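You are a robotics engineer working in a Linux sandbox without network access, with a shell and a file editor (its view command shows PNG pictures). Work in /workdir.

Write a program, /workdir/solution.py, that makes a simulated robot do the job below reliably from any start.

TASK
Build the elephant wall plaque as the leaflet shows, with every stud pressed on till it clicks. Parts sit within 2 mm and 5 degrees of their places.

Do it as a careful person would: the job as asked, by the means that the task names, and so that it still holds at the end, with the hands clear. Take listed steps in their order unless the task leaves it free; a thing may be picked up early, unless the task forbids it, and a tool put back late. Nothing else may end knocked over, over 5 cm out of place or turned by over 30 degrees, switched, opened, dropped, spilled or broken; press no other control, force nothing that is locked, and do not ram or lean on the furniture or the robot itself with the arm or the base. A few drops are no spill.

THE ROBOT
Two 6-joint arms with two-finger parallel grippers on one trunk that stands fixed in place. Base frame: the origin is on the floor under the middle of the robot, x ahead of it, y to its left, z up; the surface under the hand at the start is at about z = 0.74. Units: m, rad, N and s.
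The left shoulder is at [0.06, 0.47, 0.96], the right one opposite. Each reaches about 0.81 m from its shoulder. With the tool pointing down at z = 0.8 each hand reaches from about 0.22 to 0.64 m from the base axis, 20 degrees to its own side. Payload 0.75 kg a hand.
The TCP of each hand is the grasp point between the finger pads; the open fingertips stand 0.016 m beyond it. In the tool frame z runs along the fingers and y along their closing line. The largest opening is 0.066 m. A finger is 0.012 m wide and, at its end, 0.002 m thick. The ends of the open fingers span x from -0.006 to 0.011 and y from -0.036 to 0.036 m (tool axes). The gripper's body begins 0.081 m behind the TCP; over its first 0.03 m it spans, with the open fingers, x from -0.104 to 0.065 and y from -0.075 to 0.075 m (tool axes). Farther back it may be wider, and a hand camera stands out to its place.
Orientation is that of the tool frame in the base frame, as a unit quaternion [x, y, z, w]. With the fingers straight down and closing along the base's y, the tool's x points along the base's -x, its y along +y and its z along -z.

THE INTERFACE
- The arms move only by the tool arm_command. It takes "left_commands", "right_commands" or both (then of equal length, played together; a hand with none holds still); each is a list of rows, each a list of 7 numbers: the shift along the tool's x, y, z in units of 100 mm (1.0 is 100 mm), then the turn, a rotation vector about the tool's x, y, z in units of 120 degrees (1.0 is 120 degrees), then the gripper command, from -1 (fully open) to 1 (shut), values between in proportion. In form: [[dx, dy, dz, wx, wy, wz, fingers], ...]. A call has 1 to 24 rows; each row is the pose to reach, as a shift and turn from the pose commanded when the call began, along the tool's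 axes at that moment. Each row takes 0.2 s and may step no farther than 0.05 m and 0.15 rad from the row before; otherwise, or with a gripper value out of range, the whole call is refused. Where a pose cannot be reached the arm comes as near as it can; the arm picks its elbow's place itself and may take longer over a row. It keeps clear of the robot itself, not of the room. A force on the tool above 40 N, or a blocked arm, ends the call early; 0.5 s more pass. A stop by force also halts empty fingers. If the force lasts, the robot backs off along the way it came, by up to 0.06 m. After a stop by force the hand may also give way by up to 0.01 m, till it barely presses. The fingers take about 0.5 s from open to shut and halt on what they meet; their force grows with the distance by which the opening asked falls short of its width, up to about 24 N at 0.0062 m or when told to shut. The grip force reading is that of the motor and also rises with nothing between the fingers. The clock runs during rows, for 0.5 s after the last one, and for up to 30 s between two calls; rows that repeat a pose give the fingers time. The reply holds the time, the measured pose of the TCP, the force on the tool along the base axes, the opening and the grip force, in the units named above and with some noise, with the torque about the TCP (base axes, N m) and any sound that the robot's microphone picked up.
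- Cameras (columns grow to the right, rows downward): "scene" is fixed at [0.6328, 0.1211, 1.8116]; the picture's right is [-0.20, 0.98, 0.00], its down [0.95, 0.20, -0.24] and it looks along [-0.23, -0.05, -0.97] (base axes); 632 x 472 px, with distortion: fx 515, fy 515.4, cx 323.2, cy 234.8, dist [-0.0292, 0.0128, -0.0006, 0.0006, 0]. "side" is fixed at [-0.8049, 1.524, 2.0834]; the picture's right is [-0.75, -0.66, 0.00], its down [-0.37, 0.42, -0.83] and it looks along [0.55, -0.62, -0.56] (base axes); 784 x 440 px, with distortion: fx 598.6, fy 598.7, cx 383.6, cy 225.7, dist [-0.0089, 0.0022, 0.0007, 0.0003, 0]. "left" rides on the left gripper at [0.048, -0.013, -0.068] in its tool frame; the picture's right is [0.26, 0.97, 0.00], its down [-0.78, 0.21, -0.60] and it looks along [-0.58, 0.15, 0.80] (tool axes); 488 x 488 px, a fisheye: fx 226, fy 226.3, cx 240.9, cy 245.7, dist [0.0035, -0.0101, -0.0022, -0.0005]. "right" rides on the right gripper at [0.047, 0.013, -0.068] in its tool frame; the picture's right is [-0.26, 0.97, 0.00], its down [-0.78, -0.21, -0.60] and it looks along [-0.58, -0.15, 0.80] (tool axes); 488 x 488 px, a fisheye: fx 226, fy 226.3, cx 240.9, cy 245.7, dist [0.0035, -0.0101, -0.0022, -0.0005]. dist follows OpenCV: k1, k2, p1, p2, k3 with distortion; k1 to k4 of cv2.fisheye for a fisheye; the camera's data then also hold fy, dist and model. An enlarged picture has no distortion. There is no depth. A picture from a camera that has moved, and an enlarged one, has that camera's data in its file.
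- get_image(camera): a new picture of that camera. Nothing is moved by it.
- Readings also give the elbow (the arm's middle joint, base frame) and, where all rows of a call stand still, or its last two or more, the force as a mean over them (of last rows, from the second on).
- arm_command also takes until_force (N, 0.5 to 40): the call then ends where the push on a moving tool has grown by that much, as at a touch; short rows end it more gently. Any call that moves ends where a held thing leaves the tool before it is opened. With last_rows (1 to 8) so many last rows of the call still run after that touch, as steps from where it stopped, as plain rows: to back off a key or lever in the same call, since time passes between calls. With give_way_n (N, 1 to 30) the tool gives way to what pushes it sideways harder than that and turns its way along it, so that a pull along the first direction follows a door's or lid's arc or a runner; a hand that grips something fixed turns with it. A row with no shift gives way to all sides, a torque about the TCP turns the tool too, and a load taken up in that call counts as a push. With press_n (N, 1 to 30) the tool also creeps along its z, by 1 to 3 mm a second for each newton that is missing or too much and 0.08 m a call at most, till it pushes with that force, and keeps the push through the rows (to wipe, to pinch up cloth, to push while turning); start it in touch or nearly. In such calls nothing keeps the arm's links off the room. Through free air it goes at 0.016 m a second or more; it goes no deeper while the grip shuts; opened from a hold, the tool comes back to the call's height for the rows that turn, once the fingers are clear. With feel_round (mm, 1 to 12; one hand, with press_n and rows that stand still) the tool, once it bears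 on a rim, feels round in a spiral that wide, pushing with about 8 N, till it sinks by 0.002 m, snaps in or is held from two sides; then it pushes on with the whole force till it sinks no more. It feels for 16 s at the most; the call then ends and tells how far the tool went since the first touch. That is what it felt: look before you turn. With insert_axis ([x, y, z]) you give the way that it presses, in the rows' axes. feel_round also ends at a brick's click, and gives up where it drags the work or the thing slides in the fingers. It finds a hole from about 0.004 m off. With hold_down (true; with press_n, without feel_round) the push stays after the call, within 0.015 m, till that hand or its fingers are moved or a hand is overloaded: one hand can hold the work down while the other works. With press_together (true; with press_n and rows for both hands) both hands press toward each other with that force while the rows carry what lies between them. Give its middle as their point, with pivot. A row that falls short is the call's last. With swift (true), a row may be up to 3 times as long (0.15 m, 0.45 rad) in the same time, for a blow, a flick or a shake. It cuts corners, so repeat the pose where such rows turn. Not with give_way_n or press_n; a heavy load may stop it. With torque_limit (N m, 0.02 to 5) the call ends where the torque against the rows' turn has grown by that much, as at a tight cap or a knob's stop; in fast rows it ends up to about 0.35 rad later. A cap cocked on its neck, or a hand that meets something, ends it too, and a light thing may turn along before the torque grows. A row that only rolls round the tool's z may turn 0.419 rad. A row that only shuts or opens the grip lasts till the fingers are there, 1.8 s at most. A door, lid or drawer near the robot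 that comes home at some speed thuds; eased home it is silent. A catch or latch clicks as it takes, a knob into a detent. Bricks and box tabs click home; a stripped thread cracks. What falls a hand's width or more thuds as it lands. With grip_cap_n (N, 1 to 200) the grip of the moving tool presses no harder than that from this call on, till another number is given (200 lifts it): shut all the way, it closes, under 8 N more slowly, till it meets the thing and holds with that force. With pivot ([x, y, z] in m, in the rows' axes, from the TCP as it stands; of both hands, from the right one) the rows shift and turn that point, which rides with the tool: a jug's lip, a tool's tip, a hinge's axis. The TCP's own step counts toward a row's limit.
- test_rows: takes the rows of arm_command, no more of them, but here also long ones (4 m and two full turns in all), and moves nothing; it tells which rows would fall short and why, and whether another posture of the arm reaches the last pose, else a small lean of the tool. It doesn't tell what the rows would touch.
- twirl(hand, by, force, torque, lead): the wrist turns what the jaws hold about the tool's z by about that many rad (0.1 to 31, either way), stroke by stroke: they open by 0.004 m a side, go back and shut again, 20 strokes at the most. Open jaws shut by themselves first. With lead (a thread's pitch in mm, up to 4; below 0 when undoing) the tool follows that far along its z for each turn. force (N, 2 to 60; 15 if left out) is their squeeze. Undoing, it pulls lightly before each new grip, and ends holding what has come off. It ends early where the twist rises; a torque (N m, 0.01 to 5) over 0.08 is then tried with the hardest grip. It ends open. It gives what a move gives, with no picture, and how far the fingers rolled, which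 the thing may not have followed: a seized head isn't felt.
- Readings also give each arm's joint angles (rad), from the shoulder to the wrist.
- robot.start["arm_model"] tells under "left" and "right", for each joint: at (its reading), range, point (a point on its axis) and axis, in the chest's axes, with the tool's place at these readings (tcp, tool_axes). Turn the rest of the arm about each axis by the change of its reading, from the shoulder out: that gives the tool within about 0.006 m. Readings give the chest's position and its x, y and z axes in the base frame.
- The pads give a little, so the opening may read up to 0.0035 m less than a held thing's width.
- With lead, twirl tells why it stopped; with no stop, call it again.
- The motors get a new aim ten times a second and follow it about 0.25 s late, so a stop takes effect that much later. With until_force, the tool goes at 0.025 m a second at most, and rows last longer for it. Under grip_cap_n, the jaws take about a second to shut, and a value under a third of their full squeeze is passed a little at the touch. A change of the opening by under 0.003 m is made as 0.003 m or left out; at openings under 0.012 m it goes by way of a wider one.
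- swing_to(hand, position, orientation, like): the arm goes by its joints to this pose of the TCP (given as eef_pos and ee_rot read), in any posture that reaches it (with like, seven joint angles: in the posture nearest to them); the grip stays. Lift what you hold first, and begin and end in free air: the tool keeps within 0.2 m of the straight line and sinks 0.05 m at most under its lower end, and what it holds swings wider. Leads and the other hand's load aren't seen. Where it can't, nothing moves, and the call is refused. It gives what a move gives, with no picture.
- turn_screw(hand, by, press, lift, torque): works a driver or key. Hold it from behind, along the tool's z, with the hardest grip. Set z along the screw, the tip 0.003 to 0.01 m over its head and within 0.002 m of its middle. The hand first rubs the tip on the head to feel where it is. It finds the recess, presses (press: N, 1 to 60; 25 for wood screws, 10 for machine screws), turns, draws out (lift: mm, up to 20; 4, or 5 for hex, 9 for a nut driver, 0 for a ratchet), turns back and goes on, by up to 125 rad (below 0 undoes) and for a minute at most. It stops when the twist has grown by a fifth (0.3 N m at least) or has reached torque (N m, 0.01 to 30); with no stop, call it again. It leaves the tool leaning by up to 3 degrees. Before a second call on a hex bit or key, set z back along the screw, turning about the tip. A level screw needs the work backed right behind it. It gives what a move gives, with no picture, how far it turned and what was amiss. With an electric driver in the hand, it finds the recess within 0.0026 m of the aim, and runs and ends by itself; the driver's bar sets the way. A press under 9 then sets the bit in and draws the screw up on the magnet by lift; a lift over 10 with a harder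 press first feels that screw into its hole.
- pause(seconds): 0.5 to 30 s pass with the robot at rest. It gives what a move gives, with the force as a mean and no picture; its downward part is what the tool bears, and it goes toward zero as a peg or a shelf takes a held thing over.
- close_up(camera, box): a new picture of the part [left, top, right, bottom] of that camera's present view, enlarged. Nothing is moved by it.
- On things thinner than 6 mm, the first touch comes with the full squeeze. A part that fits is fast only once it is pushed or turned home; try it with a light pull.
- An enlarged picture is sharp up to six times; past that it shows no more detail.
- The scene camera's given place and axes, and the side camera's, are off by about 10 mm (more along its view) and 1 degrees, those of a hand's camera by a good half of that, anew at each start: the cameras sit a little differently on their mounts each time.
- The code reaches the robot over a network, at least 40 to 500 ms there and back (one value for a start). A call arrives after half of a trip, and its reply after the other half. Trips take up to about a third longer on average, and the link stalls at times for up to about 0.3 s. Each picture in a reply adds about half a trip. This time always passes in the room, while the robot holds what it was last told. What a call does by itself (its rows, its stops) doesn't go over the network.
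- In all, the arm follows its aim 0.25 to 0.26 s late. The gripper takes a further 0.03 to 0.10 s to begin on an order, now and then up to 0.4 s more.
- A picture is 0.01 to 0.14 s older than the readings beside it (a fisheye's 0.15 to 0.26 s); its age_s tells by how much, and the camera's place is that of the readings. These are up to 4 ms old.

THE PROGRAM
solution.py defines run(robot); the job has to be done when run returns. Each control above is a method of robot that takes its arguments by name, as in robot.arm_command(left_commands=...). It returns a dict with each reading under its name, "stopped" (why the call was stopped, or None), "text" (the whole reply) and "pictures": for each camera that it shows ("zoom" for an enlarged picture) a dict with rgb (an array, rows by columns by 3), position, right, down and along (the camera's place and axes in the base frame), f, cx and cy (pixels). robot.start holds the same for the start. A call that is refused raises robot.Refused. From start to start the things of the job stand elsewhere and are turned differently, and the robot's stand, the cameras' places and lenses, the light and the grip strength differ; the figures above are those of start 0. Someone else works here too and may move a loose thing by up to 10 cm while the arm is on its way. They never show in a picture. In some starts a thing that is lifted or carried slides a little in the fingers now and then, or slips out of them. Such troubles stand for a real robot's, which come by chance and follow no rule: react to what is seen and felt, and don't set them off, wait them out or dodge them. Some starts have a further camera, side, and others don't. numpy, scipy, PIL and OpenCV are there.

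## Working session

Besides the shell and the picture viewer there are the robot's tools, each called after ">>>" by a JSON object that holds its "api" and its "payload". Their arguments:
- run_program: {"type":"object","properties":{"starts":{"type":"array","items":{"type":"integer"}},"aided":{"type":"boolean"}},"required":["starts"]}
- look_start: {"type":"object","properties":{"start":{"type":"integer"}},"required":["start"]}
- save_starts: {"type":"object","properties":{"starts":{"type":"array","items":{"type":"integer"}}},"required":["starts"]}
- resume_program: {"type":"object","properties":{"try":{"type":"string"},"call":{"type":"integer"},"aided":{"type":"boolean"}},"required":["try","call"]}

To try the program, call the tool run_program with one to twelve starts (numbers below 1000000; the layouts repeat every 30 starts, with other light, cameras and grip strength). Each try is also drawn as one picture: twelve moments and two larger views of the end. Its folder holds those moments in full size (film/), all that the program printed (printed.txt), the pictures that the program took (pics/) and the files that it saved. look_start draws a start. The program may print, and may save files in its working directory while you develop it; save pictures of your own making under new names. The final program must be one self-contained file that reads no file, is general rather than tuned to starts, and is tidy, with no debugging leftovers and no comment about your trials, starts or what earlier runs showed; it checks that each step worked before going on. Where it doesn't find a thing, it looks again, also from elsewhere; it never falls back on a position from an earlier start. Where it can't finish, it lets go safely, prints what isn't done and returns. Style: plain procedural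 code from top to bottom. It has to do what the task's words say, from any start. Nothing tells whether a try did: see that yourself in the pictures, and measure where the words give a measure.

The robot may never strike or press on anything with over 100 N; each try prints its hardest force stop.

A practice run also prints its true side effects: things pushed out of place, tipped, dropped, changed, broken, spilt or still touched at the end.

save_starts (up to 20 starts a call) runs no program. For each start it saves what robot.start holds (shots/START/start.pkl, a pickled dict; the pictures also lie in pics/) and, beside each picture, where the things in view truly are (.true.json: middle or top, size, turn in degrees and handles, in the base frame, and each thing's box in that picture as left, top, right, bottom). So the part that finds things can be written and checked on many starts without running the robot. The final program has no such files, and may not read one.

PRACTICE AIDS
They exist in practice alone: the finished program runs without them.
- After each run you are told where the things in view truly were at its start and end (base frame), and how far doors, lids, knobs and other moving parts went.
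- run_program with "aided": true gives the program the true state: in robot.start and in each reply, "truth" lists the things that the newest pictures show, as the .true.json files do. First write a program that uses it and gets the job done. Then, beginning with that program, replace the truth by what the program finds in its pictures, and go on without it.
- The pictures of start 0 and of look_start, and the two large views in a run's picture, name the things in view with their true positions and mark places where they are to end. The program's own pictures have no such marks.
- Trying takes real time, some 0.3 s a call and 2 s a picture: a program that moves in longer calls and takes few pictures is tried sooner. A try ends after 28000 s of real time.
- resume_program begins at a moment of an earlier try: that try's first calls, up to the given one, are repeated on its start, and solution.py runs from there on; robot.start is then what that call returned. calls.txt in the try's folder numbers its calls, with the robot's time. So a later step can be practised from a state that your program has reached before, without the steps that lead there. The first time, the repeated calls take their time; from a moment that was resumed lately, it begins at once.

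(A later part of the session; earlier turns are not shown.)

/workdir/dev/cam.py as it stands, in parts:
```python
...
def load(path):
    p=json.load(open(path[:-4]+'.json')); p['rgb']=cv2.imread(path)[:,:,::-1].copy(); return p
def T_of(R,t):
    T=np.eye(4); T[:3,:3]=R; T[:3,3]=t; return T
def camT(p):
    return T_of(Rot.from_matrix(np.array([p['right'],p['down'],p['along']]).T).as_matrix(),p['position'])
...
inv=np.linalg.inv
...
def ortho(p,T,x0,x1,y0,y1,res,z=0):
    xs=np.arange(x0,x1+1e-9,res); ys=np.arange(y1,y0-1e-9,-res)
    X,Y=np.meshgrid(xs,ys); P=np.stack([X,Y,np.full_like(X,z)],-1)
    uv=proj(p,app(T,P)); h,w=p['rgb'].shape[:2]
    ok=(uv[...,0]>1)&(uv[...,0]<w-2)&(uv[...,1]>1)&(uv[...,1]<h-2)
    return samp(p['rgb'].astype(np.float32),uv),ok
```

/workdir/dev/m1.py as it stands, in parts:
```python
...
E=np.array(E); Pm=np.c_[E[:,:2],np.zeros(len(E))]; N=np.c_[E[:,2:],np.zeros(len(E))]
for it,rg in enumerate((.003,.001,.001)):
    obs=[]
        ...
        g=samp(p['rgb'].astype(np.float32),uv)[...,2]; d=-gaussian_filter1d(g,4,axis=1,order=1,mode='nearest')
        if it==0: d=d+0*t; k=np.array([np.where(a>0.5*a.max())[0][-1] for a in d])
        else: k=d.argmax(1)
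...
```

View /tmp/a.png

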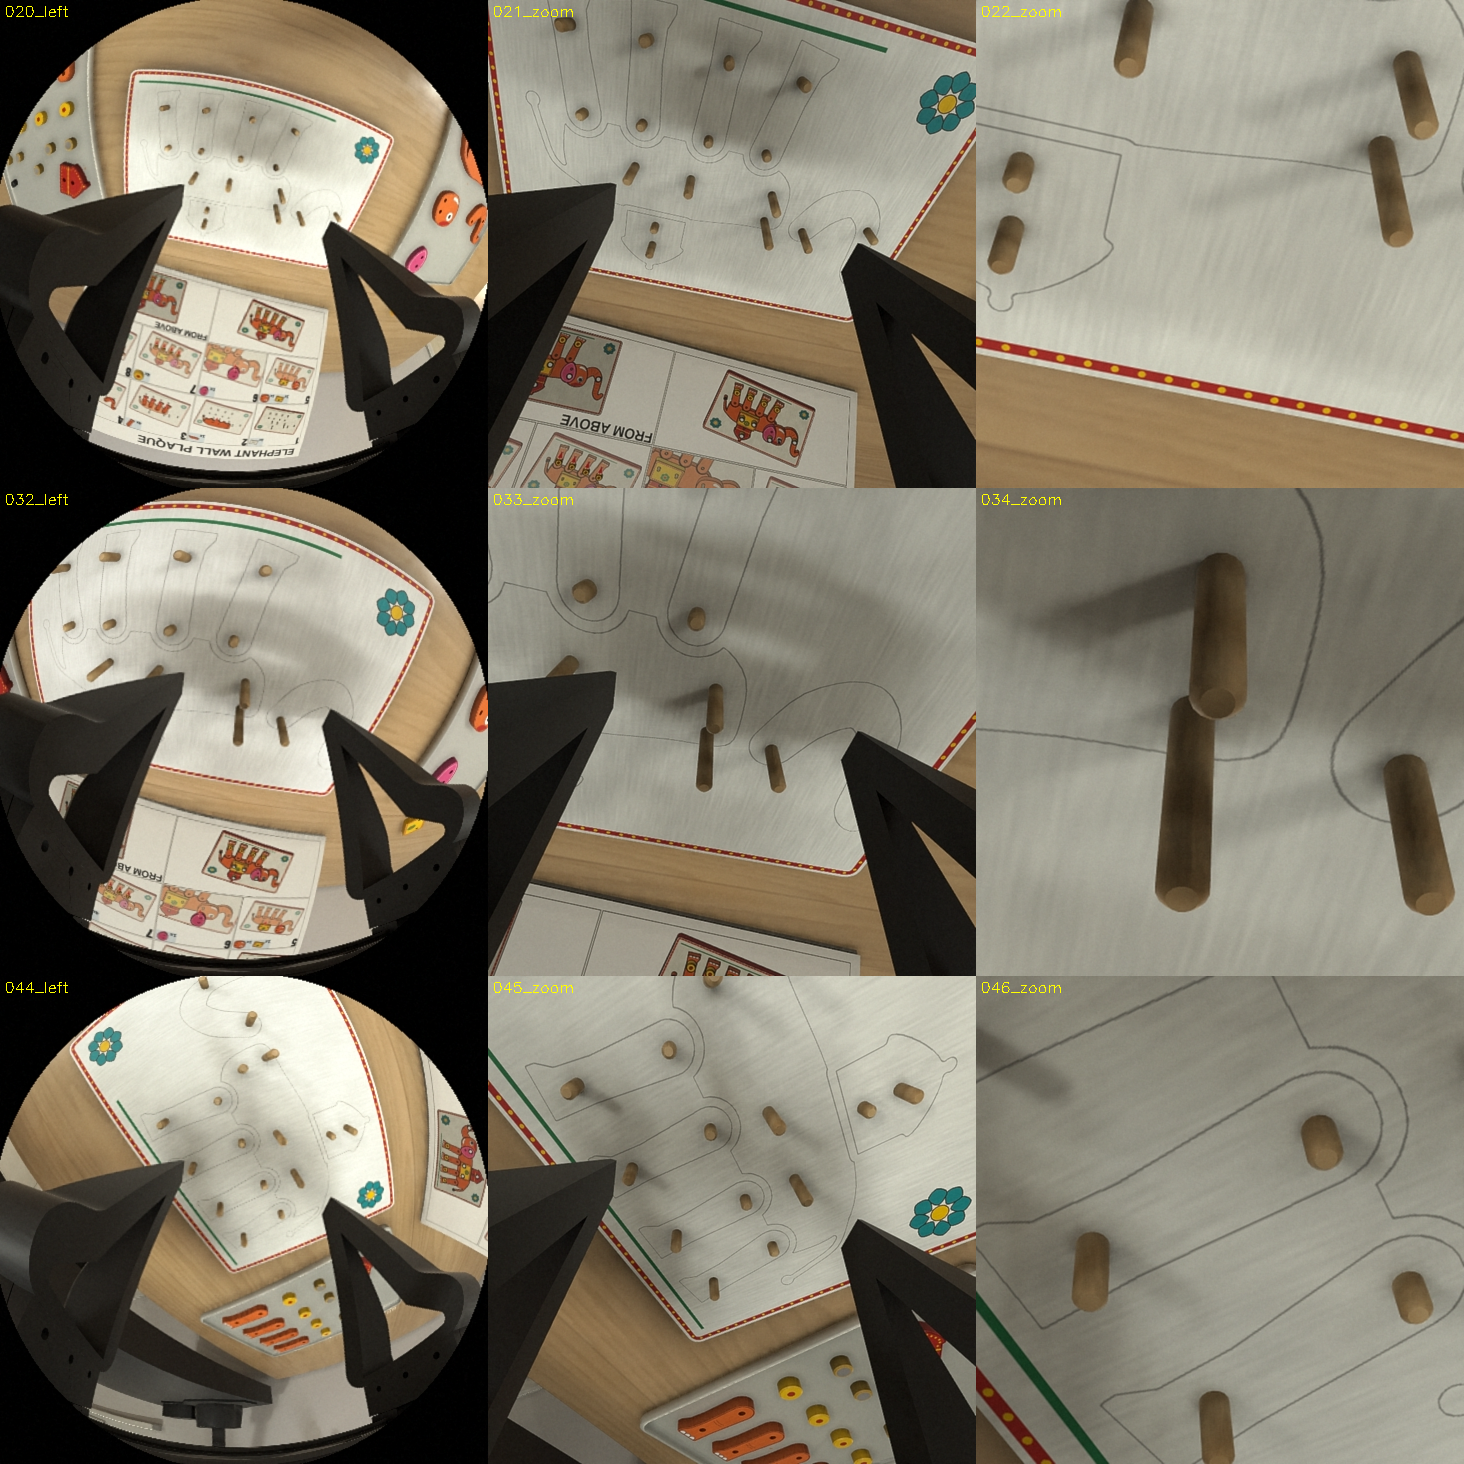

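```bash
cd /workdir/dev; sed -i 's/np.where(a>0.5\*a.max())\[0\]\[-1\]/np.where(a>=0.5*a.max())[0][-1]/; s/enumerate((.003,.001,.001))/enumerate((.0015,.001,.001))/; s/if it==0: d=d+0\*t/if it==-1: d=d+0*t/' m1.py; python3 m1.py
```

```text
[(1735.9, 259.2, 151.0), (3478.1, 462.8, 268.4), (3478.1, -58.0, 234.7), (3474.0, 473.0, -102.8), (3469.9, -33.8, -136.2)]
[ 0.4188 -0.1206 -0.3411 -0.2465  0.0744  0.1884 -0.1462  0.1642] [-0.0061 -0.0144  0.     -0.0155 -0.0009  0.0088]
0.031208388999809378 [ 0.0004  0.0001  0.0009 -0.001   0.0027 -0.0007 -0.0001]
0.028267058248818346 [-0.     -0.      0.      0.0002 -0.0001  0.     -0.0001]
0.03021504166366104 [ 0.      0.     -0.     -0.0001  0.0001 -0.     -0.0001]
[ 0.4236  0.1134  0.7529 -0.0116  0.0142 -1.5452]
```

View /tmp/a.png

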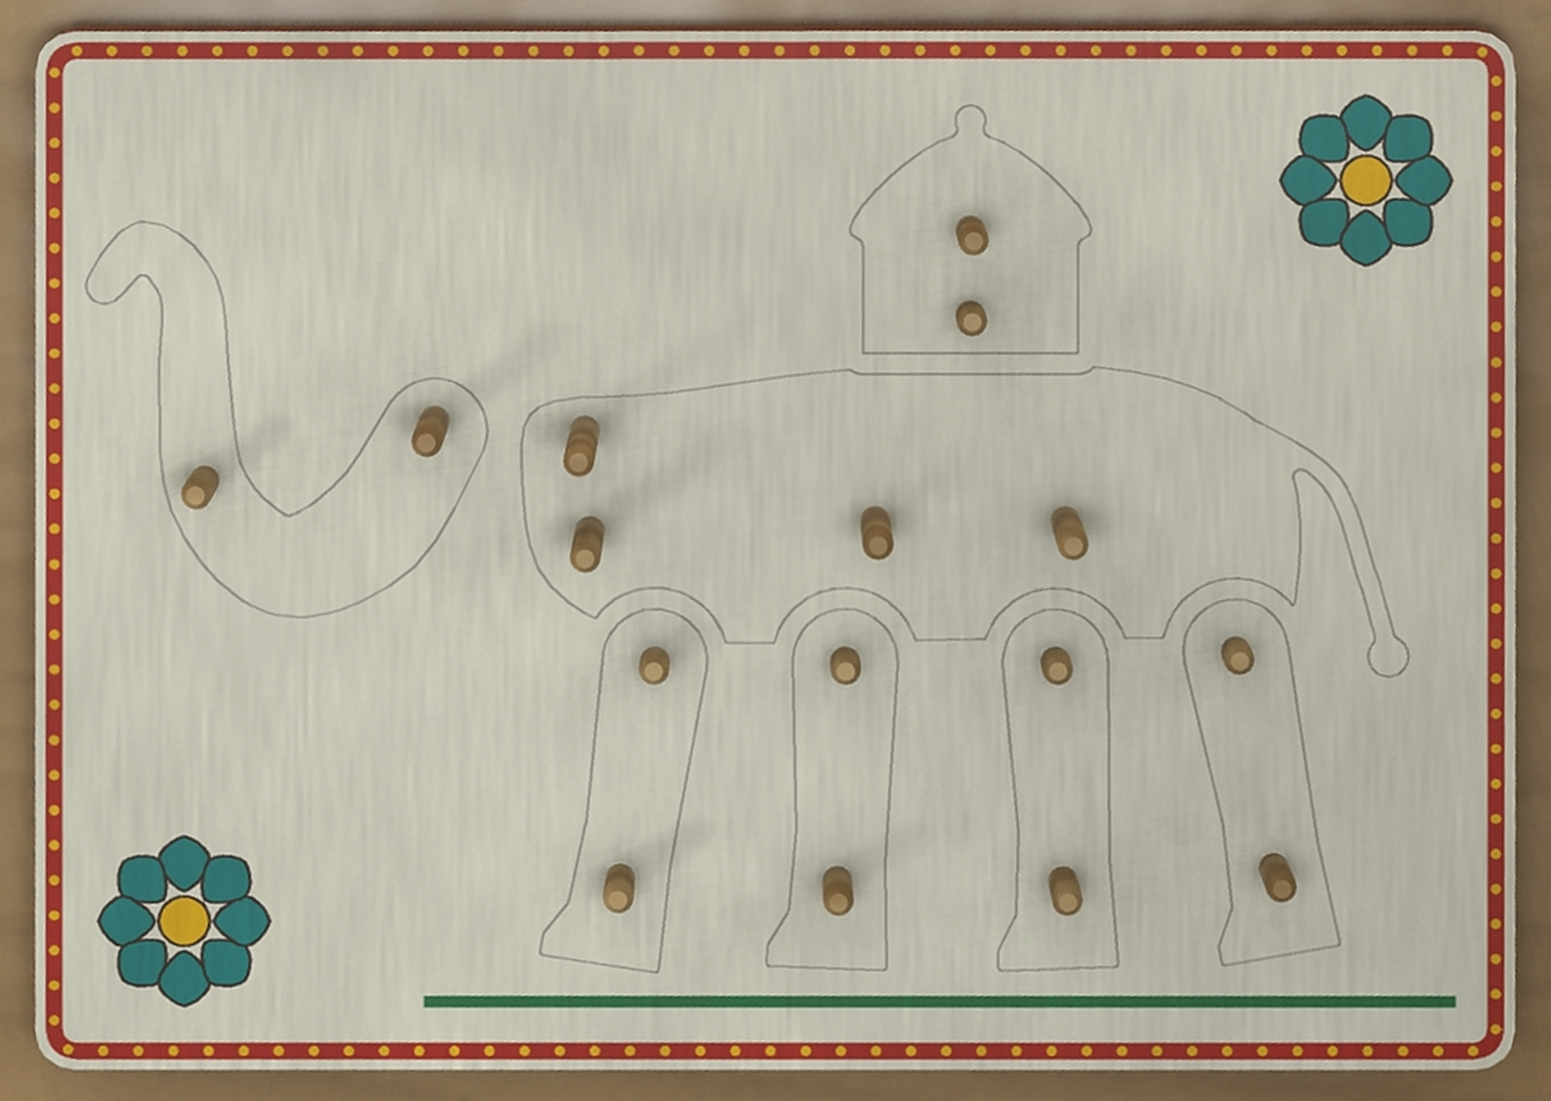

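```bash
cd /workdir/dev; cat > m2.py <<'E'
from cam import *
from scipy import ndimage as ni
P='../runs/003_start0/pics/'
z=[load(P+f'00{i}_zoom.png') for i in range(5,10)]
T=pickle.load(open('T_scene0.pkl','rb'))
acc=0;w=0
for p in z[1:]:
    o,ok=ortho(p,T,-.155,.155,-.11,.11,.0001); acc=acc+o*ok[...,None]; w=w+ok[...,None]
O=acc/np.maximum(w,1); np.save('plaque_ortho.npy',O.astype(np.float32))
xy=lambda c,r:np.stack([c*.1-155,110-r*.1],-1)
R,G,B=O[...,0],O[...,1],O[...,2]
yel=(G-B>55)&(R-B>90)&(G>100)
L,n=ni.label(yel); D=[]
for i,sl in enumerate(ni.find_objects(L)):
    r,c=np.nonzero(L[sl]==i+1); q=xy(c.mean()+sl[1].start,r.mean()+sl[0].start)
    if len(r)>80 and (abs(q[0])>140 or abs(q[1])>97): D.append([*q,np.sqrt(len(r)/np.pi)*.1])
    elif len(r)>3000: print('big',q,np.sqrt(len(r)/np.pi)*.1)
D=np.array(D); print(len(D),np.median(D[:,2]))
for nm,m,k in (('top',D[:,1]>99.5,0),('bot',D[:,1]<-99.5,0),('left',D[:,0]<-143.5,1),('right',D[:,0]>143.5,1)):
    d=D[m]; d=d[np.argsort(d[:,k])]; f=np.polyfit(np.arange(len(d)),d[:,k],1)
    print(nm,len(d),d[:,1-k].mean(),d[:,1-k].std(),f,np.std(np.polyval(f,np.arange(len(d)))-d[:,k]),d[0],d[-1])
def cross(v,t,lvl): 
    i=np.where(np.diff(np.sign(v-lvl))!=0)[0]; return t[i]+(lvl-v[i])/(v[i+1]-v[i])*(t[1]-t[0])
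ys=110-np.arange(O.shape[0])*.1; xs=np.arange(O.shape[1])*.1-155
print('band y',cross(np.percentile(B[:,400:2700],50,axis=1),ys,115)); print('band x',cross(np.percentile(B[300:1900],50,axis=0),xs,115))
print('green y',cross(np.median(R[1950:2050,900:2800],1),ys[1950:2050],118),'x',cross(R[2000:2005].mean(0),xs,118))
fl=np.hstack([O[160:560,2530:2930],O[1640:2040,170:570],O[40:440,50:450]])
cv2.imwrite('/tmp/b.png',fl[...,::-1].clip(0,255).astype(np.uint8))
# parts
C=camT(z[0]); 
specs={'body':('010',[0.272,0.463],-84,.755,.1,.045),'head':('011',[0.378,0.411],-84,.755,.045,.045),'trunk':('011',[0.366,0.534],-84,.755,.05,.05),'ear':('012',[0.482,0.421],-84,.755,.035,.035),
'cloth':('014',[0.604,0.491],-138,.75,.04,.035),'leg':('015',[0.324,-0.256],-81,.755,.025,.045),'howdah':('016',[0.482,-0.125],-9,.755,.035,.035)}
W=T_of(Rot.from_euler('z',-89+0.0,degrees=True).as_matrix(),[0.438,0.108,0.752]); Tw=T@inv(W)
ims=[]
for k,(f,c,yaw,zz,a,b) in specs.items():
    p=load(P+f+'_zoom.png'); o,ok=ortho(p,Tw@T_of(Rot.from_euler('z',yaw,degrees=True).as_matrix(),[*c,zz]),-a,a,-b,b,.0002); ims.append(o[...,::-1].clip(0,255).astype(np.uint8))
pad=lambda i:np.pad(i,((0,501-i.shape[0]),(0,0),(0,0)))
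r1=np.hstack([pad(i) for i in ims[:2]]); r2=np.hstack([pad(i) for i in ims[2:]]); 
cv2.imwrite('/tmp/a.png',np.vstack([np.pad(r1,((0,0),(0,r2.shape[1]-r1.shape[1]),(0,0))),r2]))
E
python3 m2.py
```

```text
big [118.1426  74.0038] 4.665748934105804
big [-118.2503  -74.1367] 4.683793052194647
138 0.9941587176501909
top 41 99.95992443385745 0.05883966032242033 [   7.0287 -139.7494] 0.01900427593012224 [-139.709    99.9392    1.028 ] [141.3792  99.7036   0.9821]
bot 41 -100.0821248132926 0.05011332485886335 [   7.0261 -141.4995] 0.01580855917285714 [-141.4731  -99.7801    1.0202] [ 139.5327 -100.1078    0.9918]
left 28 -144.21930146969314 0.03186075929668962 [  7.0225 -94.0383] 0.03752676123207134 [-144.2546  -93.9782    1.0187] [-144.1959   95.5578    1.0093]
right 28 144.1174184561413 0.03776600479127561 [  7.0259 -95.8424] 0.06238135250331914 [144.031  -95.7637   0.9772] [144.1609  93.9003   0.9756]
band y [ 107.2746  103.8628  101.7037   98.3471  -89.1195  -91.3797  -98.441  -101.8213 -103.9082]
band x [-148.0599 -145.9122 -142.5781  142.4399  145.8673  147.9924]
green y [-89.1035 -91.4039] x [-148.7856 -148.187  -120.776  -115.5315  -70.2874  136.091   142.7167  142.9788  145.2681  145.527   148.0042]
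```

View /tmp/a.png

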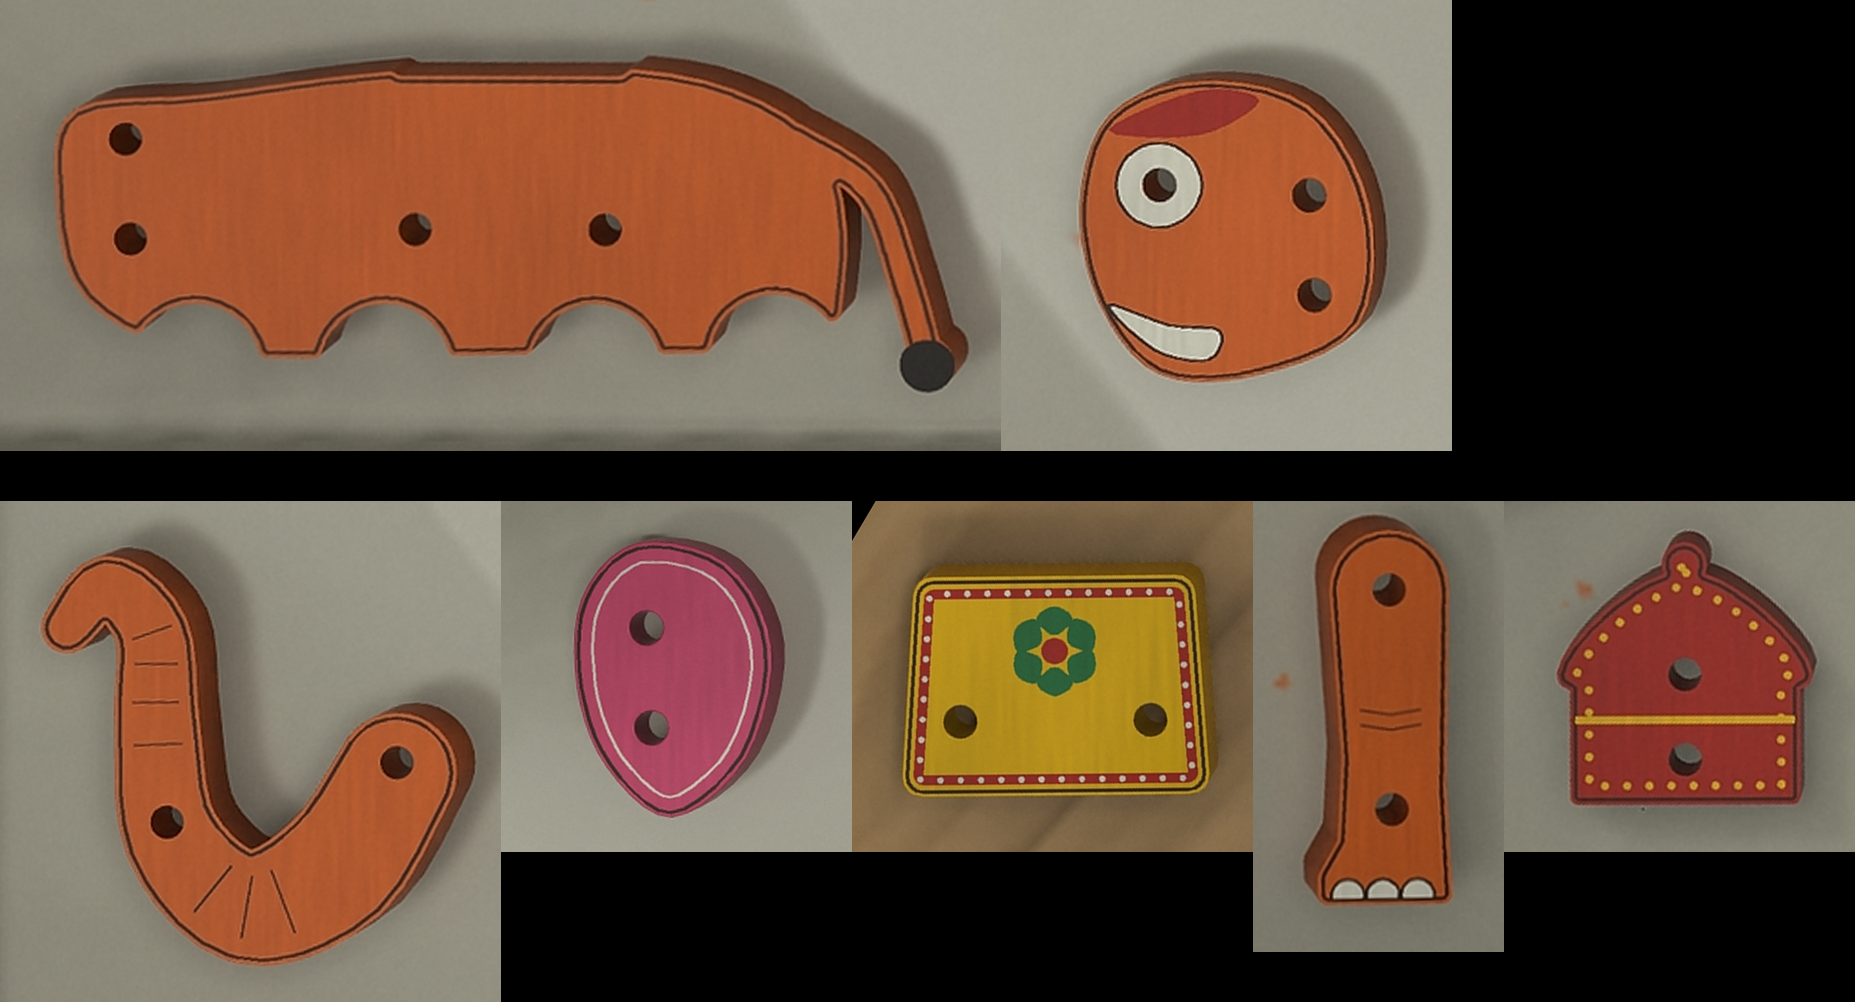

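View /tmp/b.png

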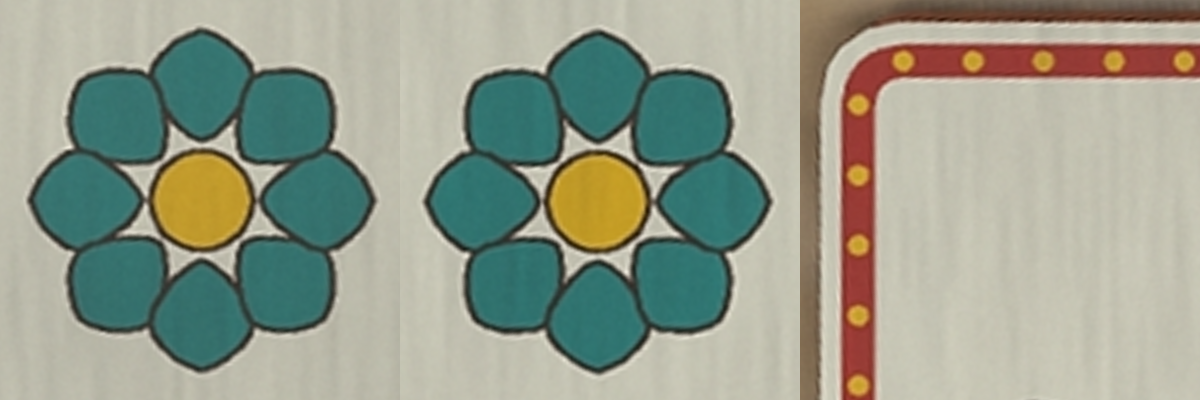

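```bash
cd /workdir/dev; cat > m3.py <<'E'
# vectorise parts from the scene zooms (mm)
from cam import *
from scipy import ndimage as ni
P='../runs/003_start0/pics/'
T=pickle.load(open('T_scene0.pkl','rb')); T[:3,3]/=1.001
specs={'body':('010',[0.272,0.463],-84,.755,.1,.045),'head':('011',[0.378,0.411],-84,.755,.045,.045),'trunk':('011',[0.366,0.534],-84,.755,.05,.05),'ear':('012',[0.482,0.421],-84,.755,.035,.035),
'cloth':('014',[0.604,0.491],-138,.75,.04,.035),'leg':('015',[0.324,-0.256],-81,.755,.025,.045),'howdah':('016',[0.482,-0.125],-9,.755,.035,.035)}
W=T_of(Rot.from_euler('z',-89+0.0,degrees=True).as_matrix(),[0.438,0.108,0.752]); Tw=T@inv(W)
off={'body':(0,0),'head':(401,0),'trunk':(0,501),'ear':(501,501),'cloth':(852,501),'leg':(1253,501),'howdah':(1504,501)}; off['head']=(1001,0)
init={'body':[(62,150),(66,122),(82,108),(120,102),(200,97),(300,86),(390,77),(398,81),(625,81),(635,75),(700,85),(760,108),(810,135),(850,158),(880,182),(905,245),(933,338),(930,370),(914,345),(890,265),(865,208),(850,188),(838,181),(835,192),(840,230),(838,280),(833,313),(810,296),(775,288),(740,298),(716,322),(706,348),(664,349),(650,322),(625,303),(595,297),(565,303),(540,322),(527,350),(456,351),(443,323),(416,303),(385,297),(352,305),(330,325),(318,352),(267,353),(252,323),(226,303),(195,297),(162,306),(137,326),(105,305),(80,278),(66,230)],
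'head':[(1086,215),(1090,170),(1104,132),(1125,107),(1165,90),(1210,84),(1260,91),(1305,109),(1338,142),(1360,190),(1371,240),(1370,285),(1361,318),(1340,340),(1290,360),(1240,372),(1200,376),(1170,371),(1140,351),(1113,318),(1095,275)],
'trunk':[(47,630),(55,607),(78,578),(105,562),(130,566),(162,590),(182,625),(190,680),(195,740),(202,795),(220,828),(251,853),(280,833),(315,795),(345,745),(368,722),(395,715),(425,723),(447,748),(451,778),(438,815),(410,868),(380,908),(335,938),(290,956),(260,960),(225,952),(185,925),(150,885),(130,840),(124,780),(124,700),(125,650),(120,630),(106,617),(90,630),(75,646),(58,646)],
'ear':[(579,660),(583,615),(595,578),(620,554),(655,545),(690,551),(725,569),(752,598),(765,640),(765,685),(752,735),(725,778),(695,803),(671,812),(648,800),(615,765),(590,715)],
'cloth':[(908,778),(912,690),(917,596),(921,585),(932,580),(1050,580),(1178,578),(1189,582),(1194,594),(1199,690),(1204,778),(1200,787),(1190,790),(1050,791),(920,792),(911,788)],
'leg':[(1336,590),(1340,565),(1360,542),(1388,535),(1416,543),(1436,565),(1441,592),(1440,680),(1439,760),(1442,830),(1446,898),(1385,899),(1323,900),(1323,880),(1333,862),(1343,842),(1345,760),(1340,680)],
'howdah':[(1575,799),(1575,690),(1571,683),(1562,676),(1570,654),(1600,617),(1635,588),(1668,573),(1671,567),(1668,555),(1673,546),(1682,542),(1692,546),(1696,555),(1694,567),(1698,573),(1730,587),(1768,617),(1797,652),(1806,673),(1797,681),(1794,688),(1795,798),(1685,799)]}
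hol={'body':[(125,139),(130,239),(415,229),(605,229)],'head':[(1159,185),(1309,195),(1314,295)],'trunk':[(166,822),(396,762)],'ear':[(646,628),(651,728)],'cloth':[(960,721),(1150,720)],'leg':[(1388,589),(1391,809)],'howdah':[(1684,674),(1685,759)]}
def resample(c,step):
    c=np.vstack([c,c[:1]]); s=np.r_[0,np.cumsum(np.linalg.norm(np.diff(c,axis=0),axis=1))]; t=np.linspace(0,s[-1],int(s[-1]/step),endpoint=False)
    return np.c_[np.interp(t,s,c[:,0]),np.interp(t,s,c[:,1])]
def normals(c,sg=2):
    t=gaussian_filter1d(c,sg,axis=0,order=1,mode='wrap'); t/=np.linalg.norm(t,axis=1)[:,None]; return np.c_[t[:,1],-t[:,0]]
def snake(G,c,mode,rngs=(.7,.4,.3,.3),sm=1.2):
    for rg in rngs:
        c=resample(c,.3); n=normals(c); t=np.arange(-rg-.6,rg+.6,.02)
        v=G(c[:,None]+t[None,:,None]*n[:,None]); 
        if mode=='dark': r=-gaussian_filter1d(v,7,axis=1)
        elif mode=='light': r=gaussian_filter1d(v,7,axis=1)
        else: r=np.abs(gaussian_filter1d(v,6,axis=1,order=1))
        r[:,np.abs(t)>rg]=-1e9; d=t[r.argmax(1)]; d=ni.median_filter(d,3,mode='wrap'); c=gaussian_filter1d(c+d[:,None]*n,sm*.6,axis=0,mode='wrap')
    return c
def simplify(c,eps):
    a=cv2.approxPolyDP((c*1000).astype(np.int32)[:,None],eps*1000,True)[:,0]/1000
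    idx=np.array([np.linalg.norm(c-p,axis=1).argmin() for p in a]); o=np.argsort(idx); idx=idx[o]; a=a[o]; n=len(a)
    seg=(np.searchsorted(idx,np.arange(len(c)),side='right')-1)%n
    def res(v):
        q=a+v.reshape(-1,2); e=q[(seg+1)%n]-q[seg]; e/=np.linalg.norm(e,axis=1)[:,None]; d=c-q[seg]
        return np.r_[d[:,0]*e[:,1]-d[:,1]*e[:,0],v*.3]
    r=least_squares(res,np.zeros(2*n)); return a+r.x.reshape(-1,2)
def blobs(m,px,lo,hi):
    L,n=ni.label(m); out=[]
    for i in range(1,n+1):
        r,c=np.nonzero(L==i)
        if lo<len(r)*.01<hi: out.append((px(c.mean(),r.mean()),cv2.findContours((L==i).astype(np.uint8),0,1)[0][0][:,0],len(r)*.01))
    return out
out={}
for k,(f,c,yaw,zz,a,b) in specs.items():
    p=load(P+f+'_zoom.png'); o,ok=ortho(p,Tw@T_of(Rot.from_euler('z',yaw,degrees=True).as_matrix(),[*c,zz]),-a,a,-b,b,.0001)
    A,B=a*1000,b*1000; px=lambda c,r:np.stack([c*.1-A,B-r*.1],-1)
    mm=lambda q:px(*(2*(np.array(q,float)-off[k]).T))
    Gc=lambda ch:(lambda q:map_coordinates(o[...,ch],[(B-q[...,1])*10,(q[...,0]+A)*10],order=1))
    line=snake(Gc(0),mm(init[k]),'dark'); H=[]
    for h in mm(hol[k]):
        for it in range(3):
            an=np.linspace(0,2*np.pi,72,endpoint=False); u=np.c_[np.cos(an),np.sin(an)]; t=np.arange(2.3,4.3,.02)
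            v=Gc(0)(h+t[None,:,None]*u[:,None]); d=gaussian_filter1d(v,5,axis=1,order=1); e=h+t[d.argmax(1)][:,None]*u
            r=least_squares(lambda x:np.linalg.norm(e-x[:2],axis=1)-x[2],[*h,3.3],loss='cauchy',f_scale=.05); h=r.x[:2]
        H.append(r.x)
    H=np.array(H); m={'line':line,'holes':H,'img':o,'A':A,'B':B}
    R,G,Bl=o[...,0],o[...,1],o[...,2]
    if k=='head':
        m['tusk']=snake(Gc(0),mm([(1111,306),(1135,312),(1165,324),(1190,329),(1215,329),(1222,340),(1215,358),(1195,361),(1160,352),(1130,330)]),'dark')
        e=snake(Gc(0),H[0,:2]+8.5*u,'dark'); print('eye',least_squares(lambda x:np.linalg.norm(e-x[:2],axis=1)-x[2],[0,0,8]).x)
        m['cap']=snake(Gc(1),mm([(1110,129),(1140,110),(1180,95),(1225,89),(1250,93),(1258,101),(1240,118),(1200,133),(1160,137),(1130,136)]),'edge',rngs=(.5,.3))
    if k=='ear': m['inner']=snake(Gc(1),mm([(593,660),(597,615),(608,585),(628,567),(655,561),(690,568),(720,584),(742,610),(751,645),(750,685),(738,730),(715,767),(690,790),(671,797),(650,785),(622,752),(602,710)]),'light')
    if k=='howdah':
        m['dots']=np.array([q[0] for q in blobs(G>110,px,1,4) if q[2]>0 and cv2.pointPolygonTest(line.astype(np.float32),tuple(q[0]),True)>.5])
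        bar=[q for q in blobs((G>105)&(Bl<80),px,40,120)][0]; q=px(*bar[1].T); print('bar',bar[0],q.min(0),q.max(0),bar[2])
    if k=='cloth':
        m['dots']=np.array([q[0] for q in blobs(Bl>110,px,.5,3)])
        g=blobs((R<110)&(G>R+10),px,60,300); print([(q[0],q[2]) for q in g]); m['flower']=snake(Gc(0),px(*g[0][1].T),'edge',rngs=(.3,.3))
        print([(q[0],q[2]) for q in blobs((G<90)&(R>120),px,10,40)])
    print(k,'holes',H.round(2).tolist(),'d',np.linalg.norm(np.diff(H[:,:2],axis=0),axis=1).round(2),'bbox',line.min(0),line.max(0),np.ptp(line,axis=0),'col',np.median(o[ni.binary_erosion(cv2.fillPoly(np.zeros(o.shape[:2],np.uint8),[np.c_[(line[:,0]+A)*10,(B-line[:,1])*10].astype(np.int32)],1)>0,iterations=10)],axis=0))
    for q in ('line','tusk','cap','inner','flower'):
        if q in m: m[q+'_s']=simplify(m[q],.16); print('   ',q,len(m[q+'_s']))
    n=normals(line); t=np.arange(-1.5,1.51,.15); print(np.median(Gc(0)(line[:,None]+t[None,:,None]*n[:,None]),0).round())
    out[k]=m
pickle.dump(out,open('parts_raw.pkl','wb'))
O=np.load('plaque_ortho.npy'); 
G=lambda q:map_coordinates(O[...,1],[(110-q[...,1])*10,(q[...,0]+155)*10],order=1)
c=np.array([118.14,74.0]); pet=snake(G,c+np.array([(0,6),(2.5,8),(4.5,11),(4.8,12.7),(3,15.3),(0,17),(-3,15.3),(-4.8,12.7),(-4.5,11),(-2.5,8)]),'dark'); print((simplify(pet,.15)-c).round(1).tolist())
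E
python3 m3.py
```

```text
body holes [[-74.54, 17.39, 3.27], [-73.55, -2.57, 3.27], [-16.67, -0.68, 3.27], [21.28, -0.74, 3.27]] d [19.98 56.92 37.95] bbox [-87.6817 -29.6737] [86.9816 30.2061] [174.6633  59.8798] col [172.9016  86.9757  47.298 ]
    line 132
[100. 110. 129. 147. 159. 165. 157. 137. 108.  85.  75.  85. 108. 137. 160. 171. 174. 173. 172. 173. 173.]
eye [-13.1938   8.0614   8.4741]
head holes [[-13.07, 8.1, 3.41], [16.87, 6.07, 3.44], [17.9, -13.87, 3.44]] d [30.01 19.96] bbox [-28.0993 -30.2343] [28.7819 27.9522] [56.8812 58.1865] col [182.0221  91.497   48.2843]
    line 41
    tusk 16
    cap 20
[162. 167. 159. 159. 157. 162. 167. 144. 111.  79.  65.  79. 112. 149. 175. 183. 181. 179. 179. 180. 180.]
trunk holes [[-16.22, -14.11, 3.3], [29.71, -2.2, 3.31]] d [47.45] bbox [-40.2718 -41.6848] [40.5878 38.0039] [80.8595 79.6887] col [176.699   89.0355  48.2499]
    line 80
[130. 127. 136. 149. 161. 171. 167. 141. 107.  77.  66.  78. 107. 143. 169. 178. 177. 175. 175. 176. 177.]
ear holes [[-5.62, 9.66, 3.52], [-4.63, -10.31, 3.51]] d [20.] bbox [-19.2586 -27.2295] [18.1815 25.7897] [37.4401 53.0193] col [165.1385  68.9282  93.4379]
    line 37
    inner 30
[116. 119. 123. 137. 147. 153. 157. 135.  99.  69.  59.  69.  99. 137. 160. 167. 166. 166. 166. 166. 166.]
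[(array([0.8127, 5.2272]), 172.17000000000002)]
[(array([0.8108, 5.2393]), 21.44)]
cloth holes [[-18.02, -8.89, 3.37], [19.96, -8.49, 3.36]] d [37.99] bbox [-28.6138 -22.9401] [30.6783 19.4215] [59.2921 42.3616] col [177.141  140.4883  29.0491]
    line 18
    flower 30
[104. 102. 111. 132. 166. 185. 184. 150.  96.  55.  43.  55.  96. 151. 181. 183. 183. 186. 177. 146. 125.]
leg holes [[1.8, 27.46, 3.3], [2.36, -16.41, 3.31]] d [43.87] bbox [-11.4097 -34.6121] [13.3141 38.2689] [24.7238 72.881 ] col [156.5979  73.7423  31.5126]
    line 30
[106. 112. 121. 133. 143. 148. 140. 120.  91.  65.  55.  65.  92. 122. 145. 157. 159. 158. 157. 157. 158.]
bar [ 0.7039 -8.4045] [-20.9  -9.3] [23.  -6.3] 67.75
howdah holes [[0.96, 0.51, 3.22], [1.05, -16.46, 3.23]] d [16.97] bbox [-23.4112 -24.402 ] [25.3953 25.9324] [48.8065 50.3345] col [139.9254  49.6512  43.2947]
    line 46
[100. 103. 110. 119. 122. 125. 122. 109.  93.  79.  73.  79.  94. 112. 126. 134. 137. 137. 138. 138. 137.]
[[-0.1, 6.1], [1.3, 6.6], [3.6, 8.8], [5.1, 12.7], [4.3, 14.2], [2.6, 15.7], [1.1, 16.6], [-0.1, 16.9], [-2.8, 15.7], [-4.5, 13.8], [-5.0, 12.6], [-3.5, 8.5], [-1.4, 6.7]]
```

```bash
cd /workdir/dev; cat > m4.py <<'E'
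import re,textwrap
src=open('m3.py').read().split('out={}')[0]; exec(src)
M=pickle.load(open('parts_raw.pkl','rb'))
def txt(c):
    s=' '.join(f'{x:.1f},{y:.1f}' for x,y in c).replace('.0,',',').replace('.0 ',' ').replace('-0,','0,').replace(',-0 ',',0 ')
    return '\n'.join(textwrap.wrap(s,112,initial_indent='    ',subsequent_indent='    ',break_on_hyphens=False))
def smooth(c):
    s=gaussian_filter1d(c,2.2,axis=0,mode='wrap'); s=s+gaussian_filter1d(c-s,2.2,axis=0,mode='wrap'); return s
for k,m in M.items():
    h=m['holes'][:,:2]; sc=44/43.87 if k=='leg' else 17/16.97 if k=='howdah' else 1.0005
    o=(m['line'].min(0)+m['line'].max(0))/2
    a=0
    if k in('leg','howdah'): d=h[0]-h[1]; a=np.pi/2-np.arctan2(d[1],d[0]); o=h.mean(0)
    if k=='cloth': d=h[1]-h[0]; a=-np.arctan2(d[1],d[0]); o=h.mean(0)
    Rm=np.array([[np.cos(a),-np.sin(a)],[np.sin(a),np.cos(a)]]); f=lambda q:(q-o)@Rm.T*sc
    if k in('howdah','cloth','leg'):
        c=(f(m['line']).min(0)+f(m['line']).max(0))/2; g=f; f=lambda q:g(q)-[0,round(c[1])]
    print('##',k,'holes',f(h).round(2).tolist())
    for q in ('line','tusk','cap','inner','flower'):
        if q in m: print(q); print(txt(simplify(smooth(f(m[q])),.2)))
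    if 'dots' in m:
        d=f(m['dots']); d=d[np.argsort(np.arctan2(d[:,1],d[:,0]))]; print('dots'); print(txt(d))
    if k=='head': print('eye',f(np.array([-13.19,8.06])))
    if k=='cloth': print('fl',f(np.array([.81,5.23])))
    if k=='howdah': print('bar',f(np.array([1,-8.4])))
E
python3 m4.py
```

```text
## body holes [[-74.23, 17.13], [-73.24, -2.83], [-16.32, -0.94], [21.64, -1.01]]
line
    -86.9,17.4 -85.9,19.9 -84.3,21.7 -83,22.4 -79.7,23.6 -74.7,24.2 -64.8,24.4 -58.3,25 -34.5,28.2 -22.1,29.5
    -18.7,28.7 23.8,28.6 25.2,28.7 27.1,29.8 27.9,30 34.5,29.2 41.3,27.8 46.6,26.2 53.1,23.5 59.5,19.4 68.6,14.5
    73.4,11.3 76,8.8 78.2,5.6 80.8,-0.6 86.9,-20.8 87.2,-22.7 86.8,-24 87.3,-25.1 87.3,-26.1 85.7,-27.6
    85.5,-28.4 86,-29.7 85.4,-29.9 85.6,-27.5 84.5,-27.1 85.1,-26 84,-25.6 84.1,-24.5 82.9,-23.7 77.8,-6.5
    74.9,2.1 73.9,3.7 72.8,3 72.5,3 69.9,6 69.9,6.4 71,6.9 70.9,7.4 68.9,8.8 67.9,8.6 67.5,7.7 68.2,4.3
    68.9,-1.5 69,-6.3 67.8,-16.7 67.5,-17.8 66.7,-17.9 64.3,-15.7 61.3,-14 58,-12.9 53.5,-12.8 49,-14.3
    45.5,-16.8 43,-20 41.6,-23.9 40.8,-24.6 33.7,-24.6 33.1,-24.1 31.3,-20.6 28.6,-17.7 25,-15.7 22.2,-14.9
    20.1,-14.6 16.4,-15 14,-15.8 11.5,-17.1 8.1,-20.3 5.9,-24.4 5.1,-24.9 -8.3,-25.1 -10.8,-20.4 -13.9,-17.2
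    -16.4,-15.9 -19,-14.9 -22.2,-14.6 -24.5,-14.7 -27.3,-15.5 -30.9,-17.4 -33.9,-20.4 -36.2,-25.1 -36.9,-25.6
    -46,-25.6 -48.6,-20.5 -50.4,-18.5 -52.4,-16.9 -54.9,-15.7 -58.5,-14.5 -62.6,-14.7 -65.6,-15.5 -69,-17.5
    -71.8,-20.2 -72.6,-20.4 -74.2,-19.6 -77.6,-17.4 -81.3,-14.3 -83.7,-10.6 -85.3,-6.9 -86.6,-0.7 -86.9,3
    -87.4,13.8
## head holes [[-13.42, 9.24], [16.54, 7.22], [17.56, -12.73]]
line
    -28.4,6.6 -27.4,12.3 -26.5,16 -24.6,20.1 -22.8,22.3 -20.9,24 -17.4,26.2 -13.5,27.6 -8.9,28.8 -1.4,29.2
    7,28.1 12.1,26.2 16,24.1 18.9,21.4 22.1,17.2 24.1,13.7 25.8,9.7 27.4,4.7 28.1,0.8 28.5,-4.4 28.2,-9.8
    27.1,-14.7 25.5,-18.3 22.8,-21.1 18.9,-23.5 14.6,-25.3 10.1,-26.7 2.3,-28.6 -3.4,-29.1 -9.3,-28.9
    -13.1,-27.7 -16,-25.9 -18.9,-23.2 -22.6,-18.1 -22.9,-16.4 -24.5,-14.3 -25.6,-12 -27.4,-5.9 -28.5,1.4
tusk
    -23.6,-15.1 -23.1,-14.7 -22.2,-14.8 -11.6,-18.8 -2.4,-19.4 -1.1,-20.3 -0.9,-21.3 -1,-22.5 -2.1,-24.7
    -4,-25.9 -7.5,-25.9 -12.2,-24.8 -14.9,-23.5 -19.6,-19.7 -23,-16.3
cap
    -23.8,20.3 -23.3,21.1 -15.6,24.8 -10.2,26.8 -5.9,28.1 -2.9,28.3 -1.3,28.9 1.8,28.5 4.6,27.9 6.4,26.4 5.9,25
    3,22.8 -0.3,21 -4.9,19.3 -12.3,18.6 -21.7,19.2
eye [-13.538    9.2057]
## trunk holes [[-16.38, -12.28], [29.57, -0.36]]
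line
    -40.5,27 -39.9,28.6 -36.5,34.4 -34.1,37.1 -32.6,38.4 -29.5,39.8 -28,39.8 -25.2,39.4 -21,37.2 -18.1,34.6
    -15.4,31.2 -13.4,27.7 -12.2,23.7 -11.2,9.6 -9.7,-4.9 -8.8,-8.9 -7.7,-11.3 -6.1,-13.5 -3.3,-16.6 -0.3,-18.7
    1.3,-18.7 0.8,-17.4 2.8,-15.3 4,-15.2 4.7,-14.1 9.2,-10 11.5,-7.1 11.8,-7 12.6,-8.2 13.5,-7.9 20.4,3.7
    23.4,6.7 25.3,7.7 27.4,8.3 30.5,8.5 34.4,7.5 37.4,5.1 39.3,2.6 40.2,-0.5 40.4,-2.9 39.7,-6.5 33.9,-18
    30.4,-24 25.8,-29.8 20.7,-33.7 14.7,-36.9 9.4,-38.9 3.3,-39.9 -2.4,-39.3 -4.6,-38.7 -9.5,-36.2 -14.4,-32.2
    -18.3,-27.6 -20.9,-23.7 -23.4,-18.5 -25,-12.7 -25.6,-6.6 -25.8,12.1 -25.2,21.8 -25.8,24.8 -27.7,27.7
    -28.6,28.4 -29.6,27.9 -33.3,23.9 -35.4,22.7 -37,22.6 -38.4,23.2 -39.6,24.1 -40.3,25.5
## ear holes [[-5.08, 10.38], [-4.1, -9.6]]
line
    -18.8,6.3 -18.5,10.6 -18,13.6 -16.6,17.1 -15,19.9 -12.2,23.1 -9.5,25.2 -6.1,26.4 -3.5,26.5 -0.4,26.3
    4.4,25.2 7.3,24.1 9.8,22.7 12.5,20.1 15,16.8 17,12.5 18.4,7.5 18.8,2.6 18.2,-2.6 16.1,-10.3 14.1,-14.8
    11.6,-18.1 8.1,-21.9 3.2,-25.5 0.1,-26.5 -2.6,-26.2 -5.4,-24.5 -8.5,-21.7 -11.9,-17.7 -14,-14.2 -15.5,-11.3
    -16.8,-7.6 -18.3,-1.3
inner
    -16,6.2 -15.7,10 -15.2,13.1 -13.6,16.8 -12.1,19 -10.1,21.2 -7,23.2 -5.3,23.5 0,23.3 5,21.9 8.3,20.1
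    10.6,17.8 12.5,15.4 15.1,9.5 15.7,6.4 16,2.5 15.2,-2.5 14.1,-7.1 11.5,-13.4 9.5,-16.4 6.7,-19.1 3.3,-21.9
    1.4,-23 0,-23.5 -1.8,-23.3 -3.8,-22 -6.3,-19.8 -10.2,-15.4 -13.1,-9.5 -14.3,-6.1 -15.4,-1.3
## cloth holes [[-19.0, -7.0], [19.0, -7.0]]
line
    -29.7,-17.3 -27.3,16.7 -27.1,18.9 -26.2,20.1 -25,20.7 -23.3,20.9 23.5,20.9 25.4,20.6 26.6,19.7 27.2,18.5
    29.6,-17.5 29.4,-19.1 28.2,-20.6 26.2,-21 -25.9,-21 -27.8,-20.8 -29,-19.8 -29.6,-18.7
flower
    0.2,15.9 -1.7,15.5 -3.9,13.5 -6.1,13 -7.6,11.9 -8.3,10.1 -7.7,6.8 -8.3,4.4 -7.9,2.6 -6.9,1.3 -3.7,0.3
    -2.3,-1.2 -0.1,-2.2 2.2,-1.3 3.8,0.4 5.7,0.8 7,1.4 7.9,2.6 8.3,4.4 7.7,6.9 8.3,9.8 7.7,11.7 6.3,12.9
    3.8,13.5 2,15.3
dots
    -26.3,-2.4 -26.6,-6.5 -26.9,-10.5 -27.1,-14.6 -27.1,-18.4 -23.1,-18.7 -19,-18.7 -15,-18.7 -10.9,-18.7
    -6.9,-18.7 -2.9,-18.7 1.1,-18.7 5.2,-18.7 9.3,-18.7 13.3,-18.7 17.3,-18.7 21.3,-18.7 25.4,-18.7 27.2,-16.1
    26.9,-12.1 26.6,-8.1 26.4,-4.1 26.1,-0.1 25.8,4 25.6,8 25.3,12 25,16 23.1,18.5 19,18.6 14.9,18.6 10.9,18.6
    6.9,18.6 2.8,18.6 -1.2,18.6 -5.2,18.6 -9.3,18.6 -13.3,18.6 -17.3,18.6 -21.4,18.6 -24.9,17.7 -25.2,13.6
    -25.5,9.6 -25.8,5.6 -26,1.6
fl [-0.013   6.9302]
## leg holes [[0.0, 26.0], [-0.0, -18.0]]
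line
    -10.8,27.7 -9.7,31.1 -7.8,33.6 -5.1,35.7 -1.7,36.8 1.6,36.8 4.7,35.8 6,35.1 7.8,33.6 9.5,31.6 10.8,27.9
    10.9,24.3 9.9,-13 10.8,-34.3 10.7,-35.3 9.8,-35.9 3.3,-36.2 1.4,-35.7 0.1,-36.1 -3.8,-36.1 -5.6,-35.7
    -6.9,-36.1 -11.2,-36.1 -13.5,-35.7 -14,-34.8 -13.9,-31.2 -10,-24.2 -8.9,-8.3 -10.9,25.7
## howdah holes [[0.0, -0.5], [-0.0, -17.5]]
line
    -21.9,-24.4 -21.9,-11.3 -22.4,-9.4 -21.9,-7.5 -21.9,-3.7 -22.2,-2.8 -23.8,-1.7 -24.3,-1 -24.4,-0.1 -23.7,2
    -21.3,5.6 -18.6,8.6 -15.2,11.8 -9.4,16.2 -3.5,19 -3.1,19.6 -3.4,22.5 -2.4,24.1 -0.7,25 1.3,24.8 2.6,23.8
    3.4,22.7 3.2,19.7 3.4,19 9.2,16.3 14.9,12.1 18.7,8.4 21.4,5.4 23.9,1.7 24.4,-0.2 24.4,-1.2 22.3,-2.9 22,-3.8
    22,-7.6 22.3,-9.5 22,-11.5 22,-24.9 20.9,-25.4 -21.3,-25.4
dots
    -19.2,-3.5 -19.2,-12.3 -19.2,-16.8 -19.2,-21.3 -16.1,-22.6 -11.6,-22.6 -7.2,-22.6 -2.8,-22.6 1.7,-22.6
    6.1,-22.6 10.6,-22.7 15,-22.7 19.3,-22.4 19.3,-18 19.2,-13.5 19.2,-4.6 20.6,-0.6 19.9,2.8 17,6.3 13.8,9.3
    10.4,12.2 6.7,14.5 2.6,16.4 -0.1,20.5 -1.6,17 -5.6,15.1 -9.4,12.8 -12.9,10.1 -16.2,7.1 -19.2,3.8 -21.5,0.1
bar [-0.0068 -9.4265]
```

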